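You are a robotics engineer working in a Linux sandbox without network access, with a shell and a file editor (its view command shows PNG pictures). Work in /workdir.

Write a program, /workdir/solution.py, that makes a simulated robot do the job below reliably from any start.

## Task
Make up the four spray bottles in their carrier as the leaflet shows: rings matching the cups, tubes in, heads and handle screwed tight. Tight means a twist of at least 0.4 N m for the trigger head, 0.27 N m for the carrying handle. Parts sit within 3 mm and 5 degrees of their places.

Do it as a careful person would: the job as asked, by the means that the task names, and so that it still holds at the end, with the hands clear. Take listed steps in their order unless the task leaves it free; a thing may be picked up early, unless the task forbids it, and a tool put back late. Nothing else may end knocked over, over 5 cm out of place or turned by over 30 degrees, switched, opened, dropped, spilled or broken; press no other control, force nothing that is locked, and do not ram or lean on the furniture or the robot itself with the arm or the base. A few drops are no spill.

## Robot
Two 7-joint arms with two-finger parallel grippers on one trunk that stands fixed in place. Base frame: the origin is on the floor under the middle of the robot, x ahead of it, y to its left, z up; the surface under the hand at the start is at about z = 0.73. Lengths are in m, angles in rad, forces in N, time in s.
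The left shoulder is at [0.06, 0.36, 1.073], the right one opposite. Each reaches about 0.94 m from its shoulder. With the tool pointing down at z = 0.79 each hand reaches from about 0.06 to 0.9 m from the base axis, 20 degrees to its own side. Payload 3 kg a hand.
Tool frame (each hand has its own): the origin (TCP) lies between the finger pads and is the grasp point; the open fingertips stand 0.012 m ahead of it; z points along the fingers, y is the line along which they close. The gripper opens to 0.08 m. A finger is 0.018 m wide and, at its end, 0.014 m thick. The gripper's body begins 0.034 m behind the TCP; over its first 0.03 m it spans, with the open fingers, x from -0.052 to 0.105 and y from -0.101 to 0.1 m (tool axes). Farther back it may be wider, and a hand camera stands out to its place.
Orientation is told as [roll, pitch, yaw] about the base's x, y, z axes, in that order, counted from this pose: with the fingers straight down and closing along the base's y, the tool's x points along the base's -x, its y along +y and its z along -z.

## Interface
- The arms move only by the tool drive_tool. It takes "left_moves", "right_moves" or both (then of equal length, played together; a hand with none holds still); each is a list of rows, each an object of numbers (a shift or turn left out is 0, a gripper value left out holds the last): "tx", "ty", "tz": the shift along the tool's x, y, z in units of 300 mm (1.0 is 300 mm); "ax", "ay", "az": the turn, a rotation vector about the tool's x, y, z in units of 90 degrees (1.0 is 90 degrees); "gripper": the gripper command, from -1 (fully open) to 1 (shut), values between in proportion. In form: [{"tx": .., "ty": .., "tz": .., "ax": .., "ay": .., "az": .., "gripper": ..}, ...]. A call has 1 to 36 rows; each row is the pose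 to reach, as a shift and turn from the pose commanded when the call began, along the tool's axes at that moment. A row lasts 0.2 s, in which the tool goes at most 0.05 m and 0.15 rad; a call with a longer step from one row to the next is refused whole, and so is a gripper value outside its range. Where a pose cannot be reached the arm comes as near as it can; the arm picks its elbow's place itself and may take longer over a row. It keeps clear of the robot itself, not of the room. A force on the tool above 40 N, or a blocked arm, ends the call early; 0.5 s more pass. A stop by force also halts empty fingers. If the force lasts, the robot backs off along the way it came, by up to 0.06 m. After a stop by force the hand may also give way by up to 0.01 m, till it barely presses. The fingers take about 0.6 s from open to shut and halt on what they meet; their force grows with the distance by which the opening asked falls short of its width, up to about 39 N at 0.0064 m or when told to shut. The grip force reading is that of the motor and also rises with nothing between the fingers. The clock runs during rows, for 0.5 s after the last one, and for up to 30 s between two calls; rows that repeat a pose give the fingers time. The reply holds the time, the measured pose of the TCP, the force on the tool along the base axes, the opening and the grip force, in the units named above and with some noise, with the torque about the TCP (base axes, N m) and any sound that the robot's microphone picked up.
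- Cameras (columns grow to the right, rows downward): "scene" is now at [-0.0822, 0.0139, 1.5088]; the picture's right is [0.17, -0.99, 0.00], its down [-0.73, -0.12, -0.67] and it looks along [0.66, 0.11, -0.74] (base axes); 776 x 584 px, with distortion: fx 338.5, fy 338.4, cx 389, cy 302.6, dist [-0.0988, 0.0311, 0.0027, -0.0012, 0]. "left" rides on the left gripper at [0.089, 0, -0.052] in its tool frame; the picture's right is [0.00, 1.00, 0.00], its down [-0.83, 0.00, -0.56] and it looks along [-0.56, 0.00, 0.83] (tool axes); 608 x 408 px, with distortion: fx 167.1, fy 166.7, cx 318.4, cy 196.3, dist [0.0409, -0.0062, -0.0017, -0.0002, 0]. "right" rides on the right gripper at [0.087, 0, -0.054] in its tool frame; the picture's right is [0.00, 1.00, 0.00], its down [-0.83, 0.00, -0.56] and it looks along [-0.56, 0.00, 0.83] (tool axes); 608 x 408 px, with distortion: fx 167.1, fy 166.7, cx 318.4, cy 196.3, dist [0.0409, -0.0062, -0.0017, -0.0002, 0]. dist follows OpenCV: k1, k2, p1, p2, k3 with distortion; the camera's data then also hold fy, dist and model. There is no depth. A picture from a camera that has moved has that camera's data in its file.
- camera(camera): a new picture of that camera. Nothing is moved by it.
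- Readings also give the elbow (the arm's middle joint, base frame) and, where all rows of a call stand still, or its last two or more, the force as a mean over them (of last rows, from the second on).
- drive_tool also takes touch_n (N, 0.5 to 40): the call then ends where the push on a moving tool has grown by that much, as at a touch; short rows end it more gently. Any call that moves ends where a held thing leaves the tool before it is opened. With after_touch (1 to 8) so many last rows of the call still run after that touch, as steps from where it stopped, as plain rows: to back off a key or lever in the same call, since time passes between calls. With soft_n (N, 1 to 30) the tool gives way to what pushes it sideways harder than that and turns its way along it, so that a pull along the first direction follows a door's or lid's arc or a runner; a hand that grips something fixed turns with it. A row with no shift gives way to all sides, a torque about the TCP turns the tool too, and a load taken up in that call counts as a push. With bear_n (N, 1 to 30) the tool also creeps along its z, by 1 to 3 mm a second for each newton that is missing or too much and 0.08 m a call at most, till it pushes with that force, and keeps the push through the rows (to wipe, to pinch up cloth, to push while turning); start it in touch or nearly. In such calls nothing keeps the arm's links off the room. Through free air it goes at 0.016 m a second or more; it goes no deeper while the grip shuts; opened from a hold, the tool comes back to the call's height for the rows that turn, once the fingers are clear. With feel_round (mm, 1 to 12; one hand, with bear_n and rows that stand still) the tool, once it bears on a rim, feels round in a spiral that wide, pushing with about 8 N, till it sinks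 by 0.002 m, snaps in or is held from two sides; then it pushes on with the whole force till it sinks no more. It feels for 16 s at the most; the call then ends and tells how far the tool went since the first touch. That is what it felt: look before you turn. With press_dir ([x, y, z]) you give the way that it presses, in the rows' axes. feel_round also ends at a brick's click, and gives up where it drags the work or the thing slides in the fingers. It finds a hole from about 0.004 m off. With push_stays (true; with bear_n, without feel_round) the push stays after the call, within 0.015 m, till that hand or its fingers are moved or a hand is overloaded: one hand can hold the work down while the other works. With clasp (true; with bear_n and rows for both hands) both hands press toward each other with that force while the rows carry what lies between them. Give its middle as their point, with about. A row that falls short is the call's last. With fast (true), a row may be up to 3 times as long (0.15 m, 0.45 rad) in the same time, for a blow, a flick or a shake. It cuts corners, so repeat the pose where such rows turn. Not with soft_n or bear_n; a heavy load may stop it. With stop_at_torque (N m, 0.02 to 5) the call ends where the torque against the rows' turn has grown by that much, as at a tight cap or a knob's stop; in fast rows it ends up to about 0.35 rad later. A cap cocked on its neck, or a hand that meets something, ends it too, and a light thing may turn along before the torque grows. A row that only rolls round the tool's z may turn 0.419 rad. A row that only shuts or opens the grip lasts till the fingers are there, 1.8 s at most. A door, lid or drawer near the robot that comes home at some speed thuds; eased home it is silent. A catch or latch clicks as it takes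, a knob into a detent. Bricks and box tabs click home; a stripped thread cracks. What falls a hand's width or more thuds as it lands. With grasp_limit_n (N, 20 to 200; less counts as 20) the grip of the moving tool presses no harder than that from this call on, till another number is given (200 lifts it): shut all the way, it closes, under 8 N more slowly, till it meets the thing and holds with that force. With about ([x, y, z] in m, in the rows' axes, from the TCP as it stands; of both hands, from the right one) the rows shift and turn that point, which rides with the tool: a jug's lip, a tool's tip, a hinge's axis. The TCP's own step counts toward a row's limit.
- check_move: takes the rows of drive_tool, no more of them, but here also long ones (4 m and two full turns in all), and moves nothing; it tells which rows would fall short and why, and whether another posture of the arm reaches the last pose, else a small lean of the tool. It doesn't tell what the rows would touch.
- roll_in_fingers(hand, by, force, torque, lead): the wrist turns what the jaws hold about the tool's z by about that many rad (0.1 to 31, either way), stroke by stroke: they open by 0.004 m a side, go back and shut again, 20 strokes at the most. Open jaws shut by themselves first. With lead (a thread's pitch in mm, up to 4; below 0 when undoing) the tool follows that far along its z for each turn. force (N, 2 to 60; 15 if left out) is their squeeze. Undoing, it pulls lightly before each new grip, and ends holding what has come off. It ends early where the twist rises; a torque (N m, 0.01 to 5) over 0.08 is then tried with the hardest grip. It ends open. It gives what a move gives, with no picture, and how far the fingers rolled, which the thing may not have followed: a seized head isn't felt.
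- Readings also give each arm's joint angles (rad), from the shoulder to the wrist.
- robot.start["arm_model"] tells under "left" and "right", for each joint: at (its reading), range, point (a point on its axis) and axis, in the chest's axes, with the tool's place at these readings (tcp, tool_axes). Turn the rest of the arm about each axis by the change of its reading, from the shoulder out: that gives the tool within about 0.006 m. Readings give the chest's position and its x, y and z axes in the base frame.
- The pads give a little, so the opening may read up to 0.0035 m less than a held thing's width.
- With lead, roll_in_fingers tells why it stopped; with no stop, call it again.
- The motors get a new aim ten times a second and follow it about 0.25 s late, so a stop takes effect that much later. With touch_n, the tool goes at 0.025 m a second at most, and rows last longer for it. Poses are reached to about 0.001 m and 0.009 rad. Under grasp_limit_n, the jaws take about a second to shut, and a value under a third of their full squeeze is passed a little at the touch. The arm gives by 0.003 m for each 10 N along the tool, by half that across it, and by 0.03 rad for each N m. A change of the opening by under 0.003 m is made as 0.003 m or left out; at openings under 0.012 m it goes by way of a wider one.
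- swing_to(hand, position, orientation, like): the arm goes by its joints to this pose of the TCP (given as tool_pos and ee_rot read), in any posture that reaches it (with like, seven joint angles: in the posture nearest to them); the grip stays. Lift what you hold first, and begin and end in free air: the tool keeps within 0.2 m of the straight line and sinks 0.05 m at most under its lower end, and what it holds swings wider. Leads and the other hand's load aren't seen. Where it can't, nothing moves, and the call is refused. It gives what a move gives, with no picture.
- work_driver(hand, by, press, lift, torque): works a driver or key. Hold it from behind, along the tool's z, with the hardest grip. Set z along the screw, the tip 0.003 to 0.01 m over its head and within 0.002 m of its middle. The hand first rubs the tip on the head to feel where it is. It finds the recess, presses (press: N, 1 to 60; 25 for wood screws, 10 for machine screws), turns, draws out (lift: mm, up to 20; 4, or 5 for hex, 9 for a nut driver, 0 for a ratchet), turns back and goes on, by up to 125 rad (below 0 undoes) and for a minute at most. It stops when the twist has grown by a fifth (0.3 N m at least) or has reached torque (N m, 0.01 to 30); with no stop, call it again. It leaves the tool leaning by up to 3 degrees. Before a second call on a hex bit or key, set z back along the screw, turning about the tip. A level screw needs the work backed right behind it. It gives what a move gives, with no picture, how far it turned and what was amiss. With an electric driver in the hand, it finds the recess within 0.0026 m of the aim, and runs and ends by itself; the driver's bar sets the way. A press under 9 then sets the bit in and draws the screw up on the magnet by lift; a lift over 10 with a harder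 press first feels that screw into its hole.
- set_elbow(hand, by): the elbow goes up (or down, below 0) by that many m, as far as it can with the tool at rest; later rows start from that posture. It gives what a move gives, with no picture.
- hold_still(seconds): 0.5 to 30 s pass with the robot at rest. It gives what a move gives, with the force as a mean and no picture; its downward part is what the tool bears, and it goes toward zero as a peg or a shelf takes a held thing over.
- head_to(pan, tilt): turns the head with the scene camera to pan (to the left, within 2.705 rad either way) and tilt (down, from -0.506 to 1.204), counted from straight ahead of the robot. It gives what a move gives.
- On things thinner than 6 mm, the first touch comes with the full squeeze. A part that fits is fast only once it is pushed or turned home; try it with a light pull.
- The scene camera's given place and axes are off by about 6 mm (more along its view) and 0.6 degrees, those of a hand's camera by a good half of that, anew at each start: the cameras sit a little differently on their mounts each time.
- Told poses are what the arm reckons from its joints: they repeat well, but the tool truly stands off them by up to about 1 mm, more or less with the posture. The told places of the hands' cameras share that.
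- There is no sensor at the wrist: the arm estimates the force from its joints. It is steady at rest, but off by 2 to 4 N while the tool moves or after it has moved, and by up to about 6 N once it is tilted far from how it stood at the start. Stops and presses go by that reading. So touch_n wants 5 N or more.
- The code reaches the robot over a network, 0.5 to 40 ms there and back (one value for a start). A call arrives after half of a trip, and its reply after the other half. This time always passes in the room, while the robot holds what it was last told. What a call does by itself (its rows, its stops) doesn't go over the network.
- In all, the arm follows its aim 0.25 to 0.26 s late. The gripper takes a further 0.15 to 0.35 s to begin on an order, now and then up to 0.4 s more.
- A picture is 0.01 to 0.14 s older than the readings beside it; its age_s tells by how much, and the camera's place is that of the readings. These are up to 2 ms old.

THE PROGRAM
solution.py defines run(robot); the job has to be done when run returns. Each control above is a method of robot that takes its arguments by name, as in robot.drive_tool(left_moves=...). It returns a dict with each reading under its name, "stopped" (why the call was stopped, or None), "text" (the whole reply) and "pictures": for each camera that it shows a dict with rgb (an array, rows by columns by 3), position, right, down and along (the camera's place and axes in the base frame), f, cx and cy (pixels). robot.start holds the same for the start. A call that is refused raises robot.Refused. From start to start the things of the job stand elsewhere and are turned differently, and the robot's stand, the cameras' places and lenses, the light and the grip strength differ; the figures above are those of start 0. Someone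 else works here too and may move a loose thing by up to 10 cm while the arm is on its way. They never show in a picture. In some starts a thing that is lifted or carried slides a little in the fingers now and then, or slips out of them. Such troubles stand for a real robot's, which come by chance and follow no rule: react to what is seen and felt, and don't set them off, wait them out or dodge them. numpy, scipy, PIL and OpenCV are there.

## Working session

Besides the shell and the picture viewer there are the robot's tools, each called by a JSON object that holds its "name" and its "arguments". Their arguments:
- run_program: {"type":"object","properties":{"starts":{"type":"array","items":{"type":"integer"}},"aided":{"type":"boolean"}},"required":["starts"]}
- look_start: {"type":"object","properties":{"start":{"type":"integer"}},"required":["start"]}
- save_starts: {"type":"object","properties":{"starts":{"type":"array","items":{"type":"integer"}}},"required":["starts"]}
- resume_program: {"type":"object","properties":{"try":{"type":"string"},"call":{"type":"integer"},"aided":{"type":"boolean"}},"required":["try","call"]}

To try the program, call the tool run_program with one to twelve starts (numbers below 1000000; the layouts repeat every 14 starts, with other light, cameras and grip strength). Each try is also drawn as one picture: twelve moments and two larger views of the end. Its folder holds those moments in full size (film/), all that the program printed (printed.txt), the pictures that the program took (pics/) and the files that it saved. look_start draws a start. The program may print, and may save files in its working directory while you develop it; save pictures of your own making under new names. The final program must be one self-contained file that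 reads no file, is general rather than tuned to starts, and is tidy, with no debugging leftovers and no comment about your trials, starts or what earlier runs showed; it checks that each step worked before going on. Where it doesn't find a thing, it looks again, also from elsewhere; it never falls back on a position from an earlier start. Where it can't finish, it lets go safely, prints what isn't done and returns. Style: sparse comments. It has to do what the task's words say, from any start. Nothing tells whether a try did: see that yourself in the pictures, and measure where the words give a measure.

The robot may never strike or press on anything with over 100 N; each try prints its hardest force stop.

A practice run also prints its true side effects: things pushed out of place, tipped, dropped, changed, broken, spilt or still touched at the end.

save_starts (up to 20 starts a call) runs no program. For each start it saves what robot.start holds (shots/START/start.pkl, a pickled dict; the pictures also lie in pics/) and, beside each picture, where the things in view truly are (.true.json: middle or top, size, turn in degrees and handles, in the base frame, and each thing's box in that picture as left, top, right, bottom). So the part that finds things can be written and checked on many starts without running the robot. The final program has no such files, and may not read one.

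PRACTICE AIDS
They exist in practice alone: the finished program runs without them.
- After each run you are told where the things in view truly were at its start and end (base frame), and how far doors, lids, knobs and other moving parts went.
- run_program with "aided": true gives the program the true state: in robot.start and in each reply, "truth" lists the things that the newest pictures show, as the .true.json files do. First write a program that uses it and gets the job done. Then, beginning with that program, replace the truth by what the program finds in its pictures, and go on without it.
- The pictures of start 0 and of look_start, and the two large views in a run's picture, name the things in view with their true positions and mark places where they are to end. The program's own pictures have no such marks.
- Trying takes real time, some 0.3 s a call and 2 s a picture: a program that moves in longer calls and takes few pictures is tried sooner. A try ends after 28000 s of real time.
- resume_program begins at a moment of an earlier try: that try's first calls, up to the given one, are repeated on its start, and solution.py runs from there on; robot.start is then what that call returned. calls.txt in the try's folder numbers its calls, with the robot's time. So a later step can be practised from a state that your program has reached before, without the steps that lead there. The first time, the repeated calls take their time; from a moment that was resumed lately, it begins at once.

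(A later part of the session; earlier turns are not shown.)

View /workdir/dev/a.png

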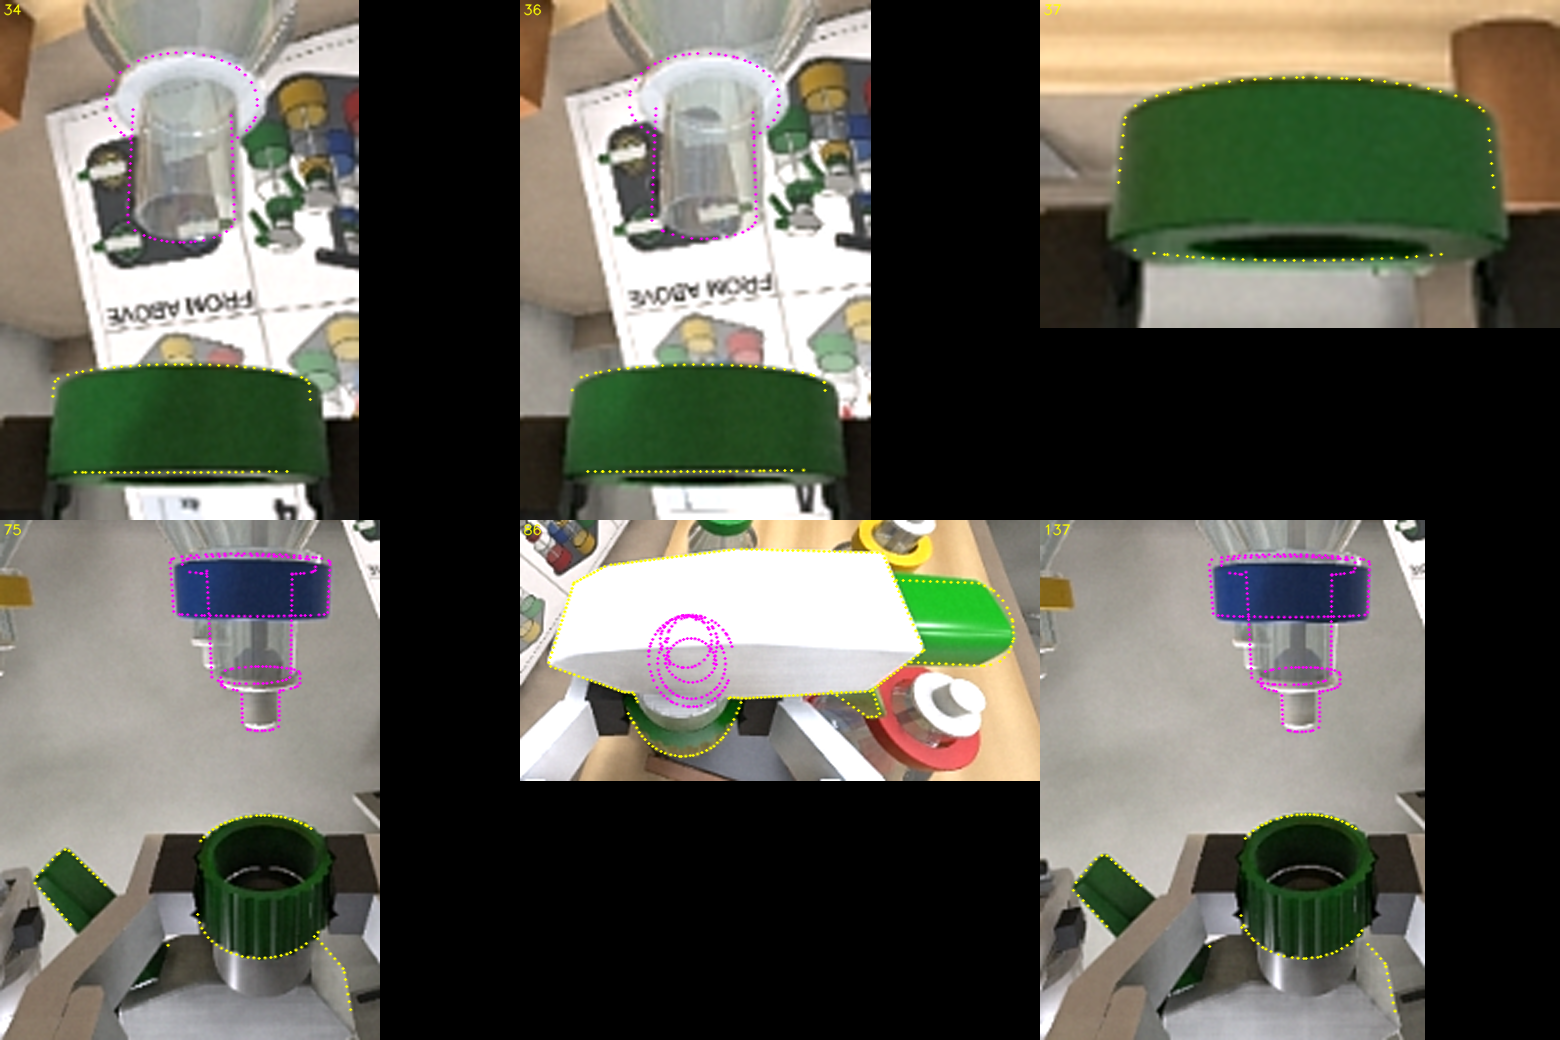

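```bash
cd /workdir/dev; wc -l p*_*.py; cat p7_rig.py
```

```text
   187 p1_geom.py
   223 p2_view.py
   165 p3_models.py
   203 p4_arm.py
   424 p5_world.py
   476 p6_plan.py
   425 p7_rig.py
   278 p8_job.py
  2381 total


class Trouble(Exception):
    """Something went otherwise than planned."""


class Misjudged(Trouble):
    """A close look calls for a new plan; nothing has been touched."""


def eye_at(eye, yaw, pitch=0):
    R = rot(Z * yaw * DEG) @ rot(Y * pitch * DEG) @ DOWN
    return Pose(eye - R @ LENS.p, R)


def creep(start, goal, step):
    n = int(norm(goal.p - start.p) / step) + 1
    return [start.toward(goal, (i + 1) / n) for i in range(n)]


def arc(pose, axis, start, end, step=.13, pitch=0.0):
    """Poses turned about the upright through axis, following a thread of that pitch."""
    return [pose.turned(Z * a, axis).shifted(Z * pitch * (a - start) / (2 * np.pi))
            for a in np.linspace(start, end, int(abs(end - start) / step) + 2)[1:]]


SET = [(HANDLE, 1), (TUBE, 4), (HEAD, 4)] + [(ring, 1) for ring in RINGS.values()] + [(BOTTLE, 4)]
SURE = .48
OUTLOOKS = {'left': [(-.15, .22), (.05, .28), (0, .5)], 'right': [(-.15, -.03), (-.15, -.3), (.02, -.28)]}


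class Rig:
    """Both hands and the cameras, with what is known of the place."""

    def __init__(self, robot):
        self.link = Link(robot)
        self.hands = [Hand(self.link, side) for side in SIDES]
        self.world, self.mount, self.cast, self.first, self.wary = None, np.zeros(6), np.ones(3), None, True

    def other(self, hand):
        return self.hands[hand is self.hands[0]]

    def room(self, hand, work=(), but=()):
        other = self.other(hand)
        return Room(self.world, work, but, arm_things(other, other.pose, other.joints, other.gap))

    def check(self, hand, stopped=None):
        """Raises Trouble if the held part is gone or the move was stopped."""
        if hand.load and (hand.gap < hand.taken.grip.width - .004 or 'left the tool' in hand.link.reading['text']):
            log('SLIP', hand.load.kind.name, hand.pose.p, hand.gap, stopped)
            name, hand.load = hand.load.kind.name, None
            raise Trouble(f'the {name} slipped out of the fingers')
        if stopped:
            raise Trouble(f'the {hand.side} hand was stopped: {stopped}')

    def line(self, hand, goal, within=.0015, pace=.5, **options):
        self.check(hand, hand.line(goal, within, pace, **options))

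    def follow(self, hand, steps, gap):
        """Drives along a route, slowly where it is narrow or bends."""
        path, _, rooms = zip(*steps)
        ways = unit(np.diff([pose.p for pose in path], axis=0))
        bends = np.r_[1, np.sum(ways[1:] * ways[:-1], 1), 1] < .7
        pace = np.clip(np.array(rooms) / .03, .3, .75 if hand.load else 1) * np.where(bends, .6, 1)
        self.check(hand, hand.drive(eased(path, np.minimum(pace[1:], pace[:-1])), gap))

    def travel(self, hand, goal, seed, gap=None, alone=True, drift=.25):
        """Takes the hand to a pose, in a posture within drift of one near seed, clear of all that is known."""
        if alone:
            self.park(self.other(hand))
        room, q = self.room(hand), hand.chain.solve([goal], seed)[0][0]
        body = pieces(hand.gap, hand.load.kind, hand.hold) if hand.load else pieces(max(hand.gap, gap or 0))
        floor = BOARD_Z + .19 if not hand.load and norm(flat(goal.p - hand.pose.p)) > .04 else 0
        for steps in routes(hand, room, body, (hand.pose, hand.joints), (goal, q), floor):
            stops = steps and swings(hand, room, body, steps, drift)
            log('route', steps and len(steps), stops)
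            if stops is not None and hand.reaches([step[0] for step in steps[1:]]):
                for first, last in zip([0] + stops, stops + [len(steps) - 1]):
                    if last > first:
                        self.follow(hand, steps[first:last + 1], gap)
                    if stops and stops[0] == last:
                        self.check(hand, hand.swing(steps[stops.pop(0)][1]))
                log('arrived', hand.joints, q)
                return hand.off(goal) > .004 and self.line(hand, goal)
        hand.shunned.append(goal)
        raise Trouble(f'the {hand.side} hand finds no way')

    def park(self, hand):
        if hand.off(hand.rest) > .02:
            self.travel(hand, hand.rest, hand.rest_joints, alone=False, drift=.7)

    def look(self, hand):
        return self.world.prepare(hand.look())

    def scene(self):
        return View(self.link.picture('scene'), self.mount, cast=self.cast)

    def look_at(self, hand, point, height, back=.12, yaw=0):
        """A view down on the point, or None if the hand can't get there."""
        options = list(product((0, 30, -30, 60, -60), (10, -5, -20), (0, .08, .16)))
        poses = [eye_at(point + Z * height - heading((yaw + turn) * DEG) * (back + nearer), yaw + turn, pitch)
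                 for turn, pitch, nearer in options]
        costs = [(abs(turn) + abs(pitch - 10)) * DEG / 2 + 4 * nearer for turn, pitch, nearer in options]
        for _, i, q in cheapest(hand, Room(self.world), poses, costs, lambda i: [(poses[i], pieces(WIDEST + .02))], count=2):
            try:
                self.travel(hand, poses[i], q, WIDEST, drift=.7)
                return self.look(hand)
            except Trouble:
                pass

    def find_bearings(self):
        """Finds the carrier and the leaflet, and how the cameras sit on their mounts."""
        for hand in self.hands:
            hand.line(Pose(level(hand.pose.p, max(1.15, hand.pose.p[2])), DOWN), .01, gap=WIDEST)
            hand.line(hand.rest, .01)
            hand.swing(hand.rest_joints)
        for pan, down in ((0, .85), (.25, .8), (-.25, .8), (0, 1.0)):
            self.link.call('head_to', pan=pan, tilt=down)
            scene = self.scene()
            self.world = find_carrier(scene)
            if self.world:
                break
        else:
            raise Trouble('the carrier is not to be seen')
        world, stations, views = self.world, [], []
        self.cast = world.cast(scene)
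        scene.balance(self.cast)
        for hand in self.hands:
            middle, shots = world.station.p, []
            above = hand.nearer(Pose(level(middle - .05 * X, 1.1), DOWN))
            self.line(hand, above, .01, 1)
            for eye, yaw in (((-.03, -.08, .26), 70), ((-.03, .08, .26), -70), ((-.08, 0, .25), 0)):
                self.line(hand, hand.nearer(eye_at(middle + eye, yaw)), .01, 1)
                shots.insert(0, hand.look())
            hand.cast = world.cast(shots[0])
            for view in shots:
                view.balance(hand.cast)
            hand.mount, world.station, agreement = calibrate_hand(world, shots, hand.pose, hand.gap)
            log('calibrated', hand.side, hand.mount, world.station.p, agreement)
            if agreement < .4:
                raise Trouble('the cups are not where they seemed to be')
            stations, views = stations + [world.station], views + shots
            self.line(hand, above, .01, 1)
            self.line(hand, hand.rest, .01, 1)
        world.station = stations[0].toward(stations[1], .5)
        world.station.p[2] = BOARD_Z
        self.mount = calibrate_scene(world, scene)
        world.leaflet = find_leaflet(world, [scene] + views)
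        world.parts = [Part(kind, world.station * Pose(place), 'home') for kind, place in HOMES]

    def look_round(self, height, yaw):
        views = []
        for hand in self.hands:
            views += [self.look_at(hand, self.world.station([x, y, 0]), height, yaw=yaw) for x, y in OUTLOOKS[hand.side]]
            self.park(hand)
        return [self.world.prepare(self.scene())] + [view for view in views if view]

    def stands_at(self, kind, pose, state, views):
        """The part of that kind that is seen standing there, or None."""
        turns = all_round(UPRIGHT, 1 if kind.round else 4 if kind is HANDLE else 12, np.pi if kind is HANDLE else 2 * np.pi)
        tries = [verify(self.world, Part(kind, pose * Pose(R=R), state), views, .003) for R in turns]
        found, agreement = max(tries, key=lambda found: found[1])
        if kind is TUBE and state == 'fitted':
            agreement *= whiteness(self.world, Part(kind, found), views)
        log('stands', kind.name, state, found.p - pose.p, agreement)
        if agreement > (.46 if state == 'fitted' and kind not in (BOTTLE, TUBE) else .36) and norm(found.p - pose.p) < .007:
            return Part(kind, found, state)

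    def compared(self, views):
        """Those views that have their like in the first survey, told what is new since."""
        earlier, then = self.first
        moved = [part.thing for some, others in ((then, self.world.parts), (self.world.parts, then)) for part in some
                 if not any(part.kind is other.kind and part.kind.distance(part.pose, other.pose) < .004
                            for other in others)]
        pairs = [(view, before) for view, before in product(views, earlier)
                 if norm(view.pose(.1 * Z) - before.pose(.1 * Z)) < .01]
        for view, before in pairs:
            view.compare(before, moved)
        return [view for view, _ in pairs]

    def find_loose(self, views, state, least, phantoms):
        """Adds the missing parts that the views show; gives those of them that want a closer look."""
        world, search, doubtful = self.world, None, []
        for kind, count in SET:
            while world.count(kind) < count:
                search = search or Search(world, views)
                part, score, agreement = search.best(kind, state, phantoms)
                log('found', kind.name, state, part and part.middle, part and part.pose.z, score, agreement)
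                if score < .42 or agreement < least + .13 * (kind is TUBE):
                    break
                if state == 'stray' or kind is TUBE or agreement < SURE:
                    doubtful.append(part)
                world.parts.append(part)
                search.cover(*part.thing)
        return doubtful

    def inspect(self, part):
        """Fits a part to close views from three sides; tells whether it is really there."""
        world, hand = self.world, self.hands[int(part.middle[1] < 0)]
        height = .19 if world.count(BOTTLE) == 4 else .26
        views = [view for yaw in (-50, 0, 50) for view in [self.look_at(hand, part.middle, height, .07, yaw)] if view]
        self.park(hand)
        part.pose, agreement = settle(world, part, views) if views else (part.pose, 1)
        log('inspect', part.kind.name, part.state, part.middle, part.pose.z, len(views), agreement)
        return agreement > .5 + .13 * (part.kind is TUBE)

    def find_missing(self, views, state, least):
        phantoms = []
        for _ in range(2):
            wrong = [part for part in self.find_loose(views, state, least, phantoms) if not self.inspect(part)]
            phantoms, self.world.parts = phantoms + wrong, [part for part in self.world.parts if part not in wrong]
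            if not wrong:
                break

    def find_standing(self, views, seats):
        """Forgets all parts but the fitted ones, and adds those that stand at home or on one of the seats."""
        world = self.world
        world.parts = [part for part in world.parts if part.state == 'fitted']
        places = [(kind, world.station * Pose(place), 'home') for kind, place in HOMES]
        for kind, pose, state in places + [(kind, pose, 'fitted') for kind, pose in seats]:
            if world.count(kind) < dict(SET)[kind] and not world.fitted(kind, pose.p):
                world.parts += filter(None, [self.stands_at(kind, pose, state, views)])

    def doubt_fitted(self, views):
        """Forgets the top ones of the fitted parts where they are neither seen nor screwed on."""
        earlier, kept = self.world.parts, []
        while earlier:
            part = earlier.pop()
            self.world.parts = earlier + kept
            sure = part.state != 'fitted' or any(norm(flat(other.pose.p - part.pose.p)) < .012 for other in kept)
            seen = not sure and self.stands_at(part.kind, part.pose, 'fitted', views)
            if seen and not part.kind.round:
                part.pose = seen.pose
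            if sure or seen or part.done:
                kept.insert(0, part)
        self.world.parts = kept

    def adopt(self, kind, seat):
        """Counts a part as fitted that turns out to sit right on the seat; tells whether there is one."""
        for part in self.world.parts:
            middle, straight = part.pose(Z * kind.middle[2]), kind in RINGS.values() or angle(part.pose.z, Z) < 8 * DEG
            if part.kind is kind and part.state != 'fitted' and straight and norm(middle - seat(Z * kind.middle[2])) < .008:
                log('adopt', kind.name, middle)
                pose = Pose(level(middle, seat.p[2]), seat.R if kind.round else align(part.pose.z, Z) @ part.pose.R)
                self.world.parts = [other for other in self.world.parts if other is not part] + [Part(kind, pose, 'fitted')]
                return True
        return False

    def survey(self, open_seats=list):
        """Finds the parts anew; open_seats() lists (kind, pose) where one may have come to sit."""
        world, views = self.world, []
        for height, yaw in ((.36, 0), (.34, 35), (.34, -35)):
            views += self.look_round(height, yaw)
            self.find_standing(views, open_seats())
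            self.doubt_fitted(views)
            self.find_missing(views, 'loose', SURE)
            if self.first:
                self.find_missing(self.compared(views), 'stray', .38)
            self.find_missing(views, 'loose', .3)
            while any(self.adopt(*seat) for seat in open_seats()):
                pass
            if all(world.count(kind) == count for kind, count in SET):
                break
        self.first = self.first or (views[:7], [copy(part) for part in world.parts])

    def confirm(self, hand, part):
        """Looks at a part and corrects its pose; at a first try, also sees that its neighbours are still there."""
        world, view = self.world, self.look(hand)
        pose, agreement = verify(world, part, [view], .004, .03, (10, 7, 5, 3, 2, 1.5))
        log('confirm', part.kind.name, pose(part.kind.middle), pose(part.kind.middle) - part.middle, rotvec(pose.R @ part.pose.R.T) / DEG, agreement)
        fitted = part.state == 'fitted'
        if agreement < (.25 if fitted else .34) or fitted and norm(pose.p - part.pose.p) > .007:
            raise Trouble(f'the {part.kind.name} is not where it should be')
        on_stud = fitted and part.kind is HANDLE
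        part.pose = Pose(level(world.station.p, pose.p[2]), align(pose.z, Z) @ pose.R) if on_stud else pose
        for other in world.parts if self.wary else ():
            if other.state == 'loose' and other is not part and is_gone(world, other, view):
                raise Trouble(f'a {other.kind.name} has been moved')
        return view

    def close_on(self, pick, look=True, alone=True):
        """Brings the fingers round a part and shuts them."""
        hand, part, grip = pick.hand, pick.part, pick.grip

        def give_up(why, trouble=Trouble):
            hand.shunned.append(pick.tool)
            raise trouble(why)

        self.travel(hand, backed(pick.tool, grip.stand_off), pick.q, grip.opening, alone=alone)
        if look:
            before = pick.tool
            self.confirm(hand, part)
            if norm(pick.tool.p - before.p) > .005:
                self.line(hand, backed(pick.tool, grip.stand_off))
                self.confirm(hand, part)
            least = room_along(hand, Room(self.world, [part.thing]), approach(pick.tool, grip, 0), pick.q)
            log('room', least, hand.joints, pick.q)
            if least < -.002 * self.world.care:
                give_up(f'the {part.kind.name} lies otherwise than it seemed', Misjudged)
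        if abs(hand.gap - grip.opening) > .003:
            hand.grip(grip.opening)
        self.line(hand, backed(pick.tool, min(.03, grip.stand_off)), .001)
        hand.taken = pick
        stopped = hand.line(pick.tool, .001, .12, touch_n=8)
        log('at grip', part.kind.name, hand.pose.p - pick.tool.p, stopped)
        if stopped and hand.off(pick.tool) > .003:
            give_up(f'the fingers met something on their way to the {part.kind.name}')
        gap = hand.grip(0)
        log('gap', gap, grip.width)
        if abs(gap - grip.width) > .003:
            give_up(f'the fingers did not close on the {part.kind.name} as expected')

    def pick_up(self, pick):
        hand, part = pick.hand, pick.part
        self.close_on(pick)
        self.world.parts.remove(part)
        hand.load, hand.hold = part, pick.grip.pose.inv()
        self.line(hand, hand.pose.shifted(Z * lift_of(part)), .005, .3)

    def release(self, hand, by=None):
        """Opens the fingers, and backs them out the way they came."""
        grip, hand.taken, hand.load = hand.taken.grip, None, None
        hand.grip(grip.opening)
        self.line(hand, backed(hand.pose, by or grip.stand_off), .005, .3)

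    def hover(self, hand, seat):
        """Carries the held part to where the camera sees both it and the seat; gives the tool's pose for the seat."""
        for care in (self.world.care, .4):
            self.world.care = care
            plan = plan_place(hand, hand.load.kind, hand.hold, hand.taken.grip.opening, seat, self.room(hand, seat.work))
            if plan:
                self.travel(hand, backed(plan[1].shifted(Z * seat.hover), LOOK_BACK), plan[2])
                return plan[1]
        hand.shunned.append(hand.taken.tool)
        raise Trouble(f'the {hand.load.kind.name} can not be put in place as it is held')

    def sight(self, hand, seat, tool):
        """Sees how the part lies in the fingers and where the seat is; gives the tool's pose that brings them together."""
        view, kind, shift = self.look(hand), hand.load.kind, 0 * X
        hold, agreement = refine_hold(view, hand.pose, kind, hand.hold)
        log('hold', kind.name, (hold.p - hand.hold.p), rotvec(hold.R @ hand.hold.R.T) / DEG, agreement)
        if agreement > .35:
            hand.hold = hold
        if seat.marks:
            others = [part.thing for part in self.world.parts
                      if part.kind is not BOTTLE and all(part.pose is not pose for pose, _ in seat.marks)]
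            shift, agreement = refine_marks(view, seat.marks, others + [(hand.pose * hand.hold, kind.solids)])
            log('marks', shift, agreement)
        R = tool.R @ hand.hold.R
        return Pose(seat.pose.p + flat(shift) * (agreement > .3), align(R[:, 2], seat.pose.z) @ R) * hand.hold.inv()

    def line_up(self, hand, seat):
        """Brings the held part over the seat by sight; gives the tool's pose for the seat."""
        for _ in range(3):
            planned = self.hover(hand, seat)
            tool = self.sight(hand, seat, planned)
            if norm(tool.p - planned.p) < .006 and norm(rotvec(tool.R @ planned.R.T)) < 4 * DEG:
                break
        self.line(hand, tool.shifted(Z * seat.hover), .005, .3)
        return tool

    def lower(self, hand, depth):
        """Lowers the held part till it touches, and lets go."""
        hand.drive(creep(hand.pose, hand.pose.shifted(-Z * depth), .003), touch_n=6)
        hand.load.pose, hand.load.state = hand.pose * hand.hold, 'loose'
        self.world.parts.append(hand.load)
        self.release(hand)

    def lay_down(self, hand, seat):
        part = hand.load
        self.line_up(hand, seat)
        self.lower(hand, seat.hover + .004)
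        part.pose = seat.pose

    def insert(self, hand, seat, tool):
        """Lowers the held part into the seat by touch; tells whether it went all the way."""
        start = tool.shifted(Z * (seat.entry + .004))
        self.line(hand, start, .0006, .3)
        entered, nearly = tool.shifted(Z * (seat.entry - .004)), tool.shifted(Z * min(.004, seat.entry - .004))
        beyond = tool.shifted(Z * (seat.play[0] - .004))
        rows = creep(start, entered, .002) + creep(entered, nearly, .005) + creep(nearly, beyond, .0015)
        touched = hand.drive(rows, touch_n=7)
        left = hand.pose.p[2] - tool.p[2]
        log('insert', left, hand.pose.p - tool.p, hand.read('ft_force'), touched)
        self.check(hand)
        if touched and seat.play[0] < left < seat.play[1]:
            return True
        self.line(hand, Pose(level(hand.pose.p, start.p[2]), hand.pose.R), .005, .3)
        if not touched and hand.load.kind is not HANDLE:
            raise Trouble(f'the {hand.load.kind.name} meets nothing at its place')
        return False

    def put(self, hand, seat):
        """Sets the held part on the seat, looking again and feeling round where it doesn't go in; keeps hold of it."""
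        for reach, count in ((0, 0), (.0016, 6), (.003, 9)):
            tool = self.line_up(hand, seat)
            for offset in [0 * X, *circle(reach, 0, count)]:
                if self.insert(hand, seat, tool.shifted(offset)):
                    part, pose, hand.load = hand.load, hand.pose * hand.hold, None
                    part.pose, part.state = Pose(level(pose.p, seat.pose.p[2]), align(pose.z, Z) @ pose.R), 'fitted'
                    self.world.parts.append(part)
                    return part
            self.line(hand, tool.shifted(Z * seat.hover), .005, .3)
        hand.shunned += [hand.taken.tool, tool]
        raise Trouble(f'the {hand.load.kind.name} does not go into its place')

    def push(self, hand, poses, q):
        """Sets the shut fingertips down and draws them along, as far as they go easily."""
        self.travel(hand, backed(poses[0], .05), q, 0.0)
        hand.shunned.append(poses[0])
        if not hand.line(poses[0], .001, .12, touch_n=6) or hand.off(poses[0]) < .003:
            hand.drive(eased(poses, .12), touch_n=10)
        self.line(hand, backed(hand.pose, .05), .005, .3)

    def clear_hands(self):
        """Lays down or lets go of whatever the hands have, a held part where it came from if it can."""
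        for hand in self.hands:
            if hand.load:
                try:
                    self.lay_down(hand, Seat(hand.load.pose, lift_of(hand.load) - .012, [(self.world.station, RACK)], False))
                except Trouble:
                    if hand.load:
                        self.lower(hand, hand.pose.p[2] - BOARD_Z)
            if hand.taken:
                self.release(hand)
```

```bash
cd /workdir/dev; cat p8_job.py
```

```text
HEAD_PITCH, HANDLE_PITCH = .003, .00125
HEAD_TWIST, HANDLE_TWIST = .8, .62


class Job(Rig):
    """The leaflet's steps."""

    def layers(self, i):
        return BOTTLE, RINGS[self.world.colours[i]], TUBE, HEAD

    def part(self, kind, i):
        """The part of that kind that is fitted at cup i, or None."""
        return self.world.fitted(kind, self.world.station(0 * X if kind is HANDLE else CUP_PLACES[i]))

    def seat(self, kind, i):
        world = self.world
        if kind is BOTTLE:
            pose, entry, marks = world.cups()[i][0], CUP_HEIGHT, world.cups()
        elif kind is HANDLE:
            pose, entry, marks = world.station * Pose(Z * .035), .012, world.cups()
        else:
            bottle, ring, tube_ = (self.part(below, i) for below in self.layers(i)[:3])
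            height, entry = {TUBE: (.012, .139), HEAD: (.144, .023)}.get(kind, (.1205, .031))
            middle = tube_.pose(.14 * Z) if tube_ else bottle.pose.p
            pose = Pose(level(middle, bottle.pose.p[2] + height), world.station.R)
            marks = [ring.thing if ring else (bottle.pose, plain(BOTTLE)[1:])]
            marks += [(tube_.pose, plain(TUBE)[2:])] if tube_ else []
        play = {BOTTLE: (-.006, .022), TUBE: (-.006, .012), HANDLE: (-.0025, .0045)}.get(kind, (-.006, .0045))
        return Seat(pose, entry, world.under(Part(kind, pose)), marks=marks, play=play)

    def open_seats(self):
        """Where a part could sit next, as (kind, pose)."""
        kinds = [next((kind for kind in self.layers(i) if not self.part(kind, i)), HANDLE) for i in range(4)]
        return [(kind, self.seat(kind, i).pose) for i, kind in enumerate(kinds)]

    def due(self):
        """The steps that remain, in the leaflet's order, each as its name, its method, the kind of part and the cup."""
        steps, after = [], {HEAD: (self.run_down, self.tighten, self.aim_nozzle), HANDLE: (self.screw_handle,)}
        order = [(BOTTLE, i) for i in (1, 0, 3, 2)]
        order += [(self.layers(i)[n], i) for n in (1, 2, 3) for i in range(4)] + [(HANDLE, 0)]
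        for kind, i in order:
            part, where = self.part(kind, i), '' if kind is HANDLE else f' at the {self.world.colours[i]} cup'
            later = after.get(kind, ())
            methods = [step for step in later if step.__name__ not in part.done] if part else [self.fit, *later]
            steps += [(f'{step.__name__.replace("_", " ")}: {kind.name}{where}', step, kind, i) for step in methods]
        return steps

    def work(self):
        """Takes the steps in turn; after any trouble it frees the hands and looks over the desk anew."""
        failures, unsure = {}, False
        while self.due():
            name, step, kind, i = self.due()[0]
            self.wary, self.world.care = name not in failures, 1.0
            try:
                if unsure:
                    self.clear_hands()
                    self.survey(self.open_seats)
                    unsure = False
                    continue
                self.take(step, kind, i)
                for hand in self.hands:
                    hand.shunned.clear()
            except (Trouble, ValueError, self.link.robot.Refused) as trouble:
                print(f'{name}: {trouble}')
                failures[name] = failures.get(name, 0) + 1
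                untouched = isinstance(trouble, Misjudged) and not any(hand.taken for hand in self.hands)
                unsure = not untouched or failures[name] % 3 == 0
                if failures[name] > 9:
                    return

    def take(self, step, kind, i):
        if step == self.fit:
            return self.fit(kind, i)
        part = self.part(kind, i)
        step(part)
        part.done.add(step.__name__)

    def shift(self, parts, seat):
        """Lays one of the parts where it can be taken to the seat from; tells whether there was a way."""
        plan = next(filter(None, (plan_shift(self.world, self.hands, part, seat) for part in parts)), None)
        if plan:
            log('shift', plan[0].part.kind.name, plan[1].pose.p)
            self.pick_up(plan[0])
            self.lay_down(plan[0].hand, plan[1])
            if plan[0].part.kind is TUBE and not self.inspect(plan[0].part):
                raise Trouble('the dip tube has rolled away')
        return bool(plan)

    def choose_pick(self, parts, seat):
        """A pick that takes one of the parts to the seat, a stray one first; if need be, it or the handle is moved first."""
        groups = [[part] for part in parts if part.state == 'stray'] + [parts]
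        for group, care in product(groups, (1.0, .4)):
            self.world.care = care
            pick = plan_transfer(self.world, self.hands, group, seat)
            pick = pick or self.shift(group, seat) and plan_transfer(self.world, self.hands, group, seat)
            if pick:
                return pick
        for part in parts:
            plan = part.kind is not BOTTLE and part.middle[2] < BOARD_Z + .04 and plan_push(self.world, self.hands, part)
            if plan:
                log('push', part.kind.name, plan[0].side, plan[1][0].p, plan[1][0].z, plan[1][-1].p)
                self.push(*plan)
                raise Trouble('it had to be pushed clear first')
        standing = [part for part in self.world.parts if part.kind is HANDLE and part.state == 'home' and part not in parts
                    and any(norm(flat(part.middle - other.middle)) < .35 for other in parts)]
        if self.shift(standing, self.seat(HANDLE, 0)):
            return self.choose_pick(parts, seat)
        raise Trouble('no hand can take one')

    def fit(self, kind, i):
        parts, seat = [part for part in self.world.parts if part.kind is kind and part.state != 'fitted'], self.seat(kind, i)
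        if not parts:
            raise Trouble('none is to be seen')
        pick = self.choose_pick(parts, seat)
        log('pick', kind.name, pick.hand.side, pick.part.middle, pick.grip.lean, pick.grip.width, pick.cost, self.world.care)
        self.pick_up(pick)
        part = self.put(pick.hand, seat)
        self.release(pick.hand)
        view = self.confirm(pick.hand, part)
        if kind is TUBE:
            ring = self.part(self.layers(i)[1], i)
            ring.pose = verify(self.world, ring, [view], .002, .03)[0]

    def grip_to_turn(self, part, grips, worth):
        """Grips a standing part in the way whose sweep is worth most; gives the hand and its least and greatest turn."""
        part.pose = Pose(part.pose.p, align(part.pose.z, Z) @ part.pose.R)
        options = [(pick, min(steps) * SWEEP, max(steps) * SWEEP) for hand in self.hands
                   for pick, steps in plan_turns(self.world, hand, part, grips)]
        if not options:
            raise Trouble(f'no hand can turn the {part.kind.name}')
        pick, low, high = max(options, key=lambda o: worth(o[1], o[2]) - .5 * o[0].cost)
        log('turn grip', pick.hand.side, pick.grip.lean, low / DEG, high / DEG)
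        self.close_on(pick)
        return pick.hand, low, high

    def note_turn(self, hand, part):
        """Notes where the hand has turned a part to."""
        pose = hand.pose * hand.taken.grip.pose.inv()
        part.pose = Pose(level(part.pose.p, pose.p[2]), align(pose.z, Z) @ pose.R)

    def run_down(self, head):
        """Screws a head down: pressed, the bottle stands still; eased, it turns back with the head."""
        hand, low, high = self.grip_to_turn(head, FLATS, lambda low, high: min(high - low, 4))
        start, axis, at, turned, sunk, sinking = hand.pose, head.pose.p, 0, 0, 0, True
        resumed = 'started' in head.done
        head.done.add('started')
        while turned < 830 * DEG or (sinking and sunk < .005 and turned < 1700 * DEG):
            eased_, pressed = start.shifted(Z * (.001 - sunk)), start.shifted(-Z * (.005 + sunk))
            rows = arc(eased_, axis, at, at) * 2 + arc(eased_, axis, at, high) + arc(eased_, axis, high, high)
            rows += arc(pressed, axis, high, high) * 2 + arc(pressed, axis, high, low, pitch=HEAD_PITCH)
            self.check(hand, hand.drive(rows, loaded=True))
            gain = start.p[2] - hand.pose.p[2] - sunk
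            at, turned, sunk = low, turned + high - low, sunk + max(0, gain)
            sinking = gain > HEAD_PITCH * (high - low) / (6 * np.pi)
            log('stroke', turned / DEG, sunk, hand.read('ft_force'), hand.read('torque'), hand.gap)
        hand.drive([start.turned(Z * at, axis).shifted(-Z * sunk)] * 2, loaded=True)
        self.note_turn(hand, head)
        head.pose.p[2] = self.world.fitted(BOTTLE, head.pose.p).pose.p[2] + .138
        self.release(hand)
        if sunk < .003 and not resumed:
            raise Trouble('the head does not screw down')

    def turn_head(self, head, yaw):
        """Turns a head to that bearing; its bottle goes along."""
        def nearest(low, high):
            """What would be left to turn, and the turn between low and high that leaves least."""
            turn = wrap(yaw - bearing(head.pose.R[:, 0]))
            ways = turn, turn - np.sign(turn) * 2 * np.pi
            return min((abs(way - np.clip(way, low, high)), np.clip(way, low, high)) for way in ways)

        for _ in range(8):
            if nearest(0, 0)[0] < 3 * DEG:
                return
            hand, low, high = self.grip_to_turn(head, FLATS, lambda low, high: -4 * nearest(low, high)[0])
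            rows = arc(hand.pose.shifted(Z * .001), head.pose.p, 0, nearest(low, high)[1])
            self.check(hand, hand.drive(rows[:1] + rows + [rows[-1]] + [rows[-1].shifted(-Z * .001)]))
            self.note_turn(hand, head)
            self.release(hand)
        raise Trouble('the head can not be turned that far')

    def tighten(self, head):
        """One hand holds the bottle while the other twists the head."""
        plan = plan_tightening(self.world, self.hands, self.world.fitted(BOTTLE, head.pose.p), head)
        if not plan:
            raise Trouble('the hands can not both get at the bottle')
        holder, twister = plan
        log('tighten', holder.hand.side, holder.grip.lean, bearing(-holder.tool.z) / DEG, bearing(twister.part.pose.R[:, 0]) / DEG, twister.grip.lean)
        self.turn_head(head, bearing(twister.part.pose.R[:, 0]))
        twister.part, hand = head, twister.hand
        self.close_on(holder, look=False)
        self.close_on(twister, alone=False)
        start = hand.pose
        for _ in range(8):
            if self.twist_head(hand, start, head.pose.p):
                self.note_turn(hand, head)
                for each in (hand, holder.hand):
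                    self.release(each)
                    self.park(each)
                return
            holder.hand.grip(holder.grip.opening)
            self.check(hand, hand.drive(eased([hand.aim, start], .5), loaded=True))
            holder.hand.grip(0)
        head.done.discard('run_down')
        raise Trouble('the head does not come tight')

    def twist_head(self, hand, start, axis):
        """One short stroke, by small steps once the twist rises; tells whether both hands then feel the head tight."""
        zero, twists = self.link.twists(), []
        hand.drive(arc(start, axis, 0, -TWIST, 2 * DEG), loaded=True, stop_at_torque=.6)
        at = min(rotvec(hand.aim.R @ start.R.T)[2], -DEG)
        while True:
            felt = {side: twist - zero[side] for side, twist in self.link.twists().items()}
            twists.append((felt[hand.side] - felt[self.other(hand).side]) / 2)
            log('twist', at / DEG, twists[-1], felt)
            tight = sum(twists[-2:]) > 2 * HEAD_TWIST or twists[-1] > 1.3 * HEAD_TWIST
            if tight or at < -TWIST + DEG and (twists[-1] < HEAD_TWIST or at < -TWIST - 4 * DEG):
                return tight
            self.check(hand, hand.drive(arc(start, axis, at, at - 3 * DEG, 2 * DEG), loaded=True))
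            at -= 3 * DEG

    def aim_nozzle(self, head):
        """Points the nozzle sideways away from the carrier, as far as the hands can."""
        station = self.world.station
        for _ in range(3):
            try:
                return self.turn_head(head, bearing(station.R[:, 1] * station.inv()(head.pose.p)[1]))
            except Trouble as trouble:
                print('aiming a nozzle:', trouble)
                self.clear_hands()

    def screw_handle(self, handle):
        """Turns the handle, half a turn or so a grip; the carrier's nest holds against it."""
        for _ in range(20):
            hand, low, _ = self.grip_to_turn(handle, BAR_GRIPS, lambda low, high: -low)
            handle.done.add('started')
            tight = self.turn_till_tight(hand, handle.pose.p, low)
            self.note_turn(hand, handle)
            self.release(hand)
            if tight:
                return
        raise Trouble('the handle does not come tight')

    def turn_till_tight(self, hand, axis, end):
        """Turns clockwise, at most to the angle end; where the twist rises, by small steps, reading it at rest."""
        start, zero, at, twists = hand.pose.shifted(-Z * .002), self.link.twists()[hand.side], 0, []
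        hand.drive([start] * 2)
        while at > end + DEG:
            slowly = twists and (len(twists) < 3 or np.mean(twists[-3:]) > .22)
            to, before = max(end, at - 2 * DEG) if slowly else end, hand.aim
            rows = arc(start.shifted(Z * HANDLE_PITCH * at / (2 * np.pi)), axis, at, to, .06, HANDLE_PITCH)
            stopped = hand.drive(rows, loaded=True, **({} if slowly else {'stop_at_torque': .4}))
            self.check(hand, stopped and 'torque' not in stopped and stopped)
            at -= (.2 - rotvec(hand.aim.R @ before.R.T)[2]) % (2 * np.pi) - .2
            twists = (twists if slowly else []) + [self.link.twists()[hand.side] - zero]
            log('handle', at / DEG, hand.pose.p, hand.read('ft_force'), zero, twists[-1], hand.gap, stopped and 'stop')
            if sum(twists[-2:]) > 2 * HANDLE_TWIST:
                return True
        return False


def run(robot):
    job = Job(robot)
    try:
        job.find_bearings()
        job.survey()
        job.work()
    except Exception as trouble:
        print(f'stopping: {trouble!r}')
    left = [step[0] for step in job.due()] if job.world else ['everything']
    try:
        job.clear_hands()
        for hand in job.hands:
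            job.park(hand)
    except (Trouble, robot.Refused) as trouble:
        left.append(f'clearing the hands ({trouble})')
    print('not done: ' + '; '.join(left) if left else 'done')
```

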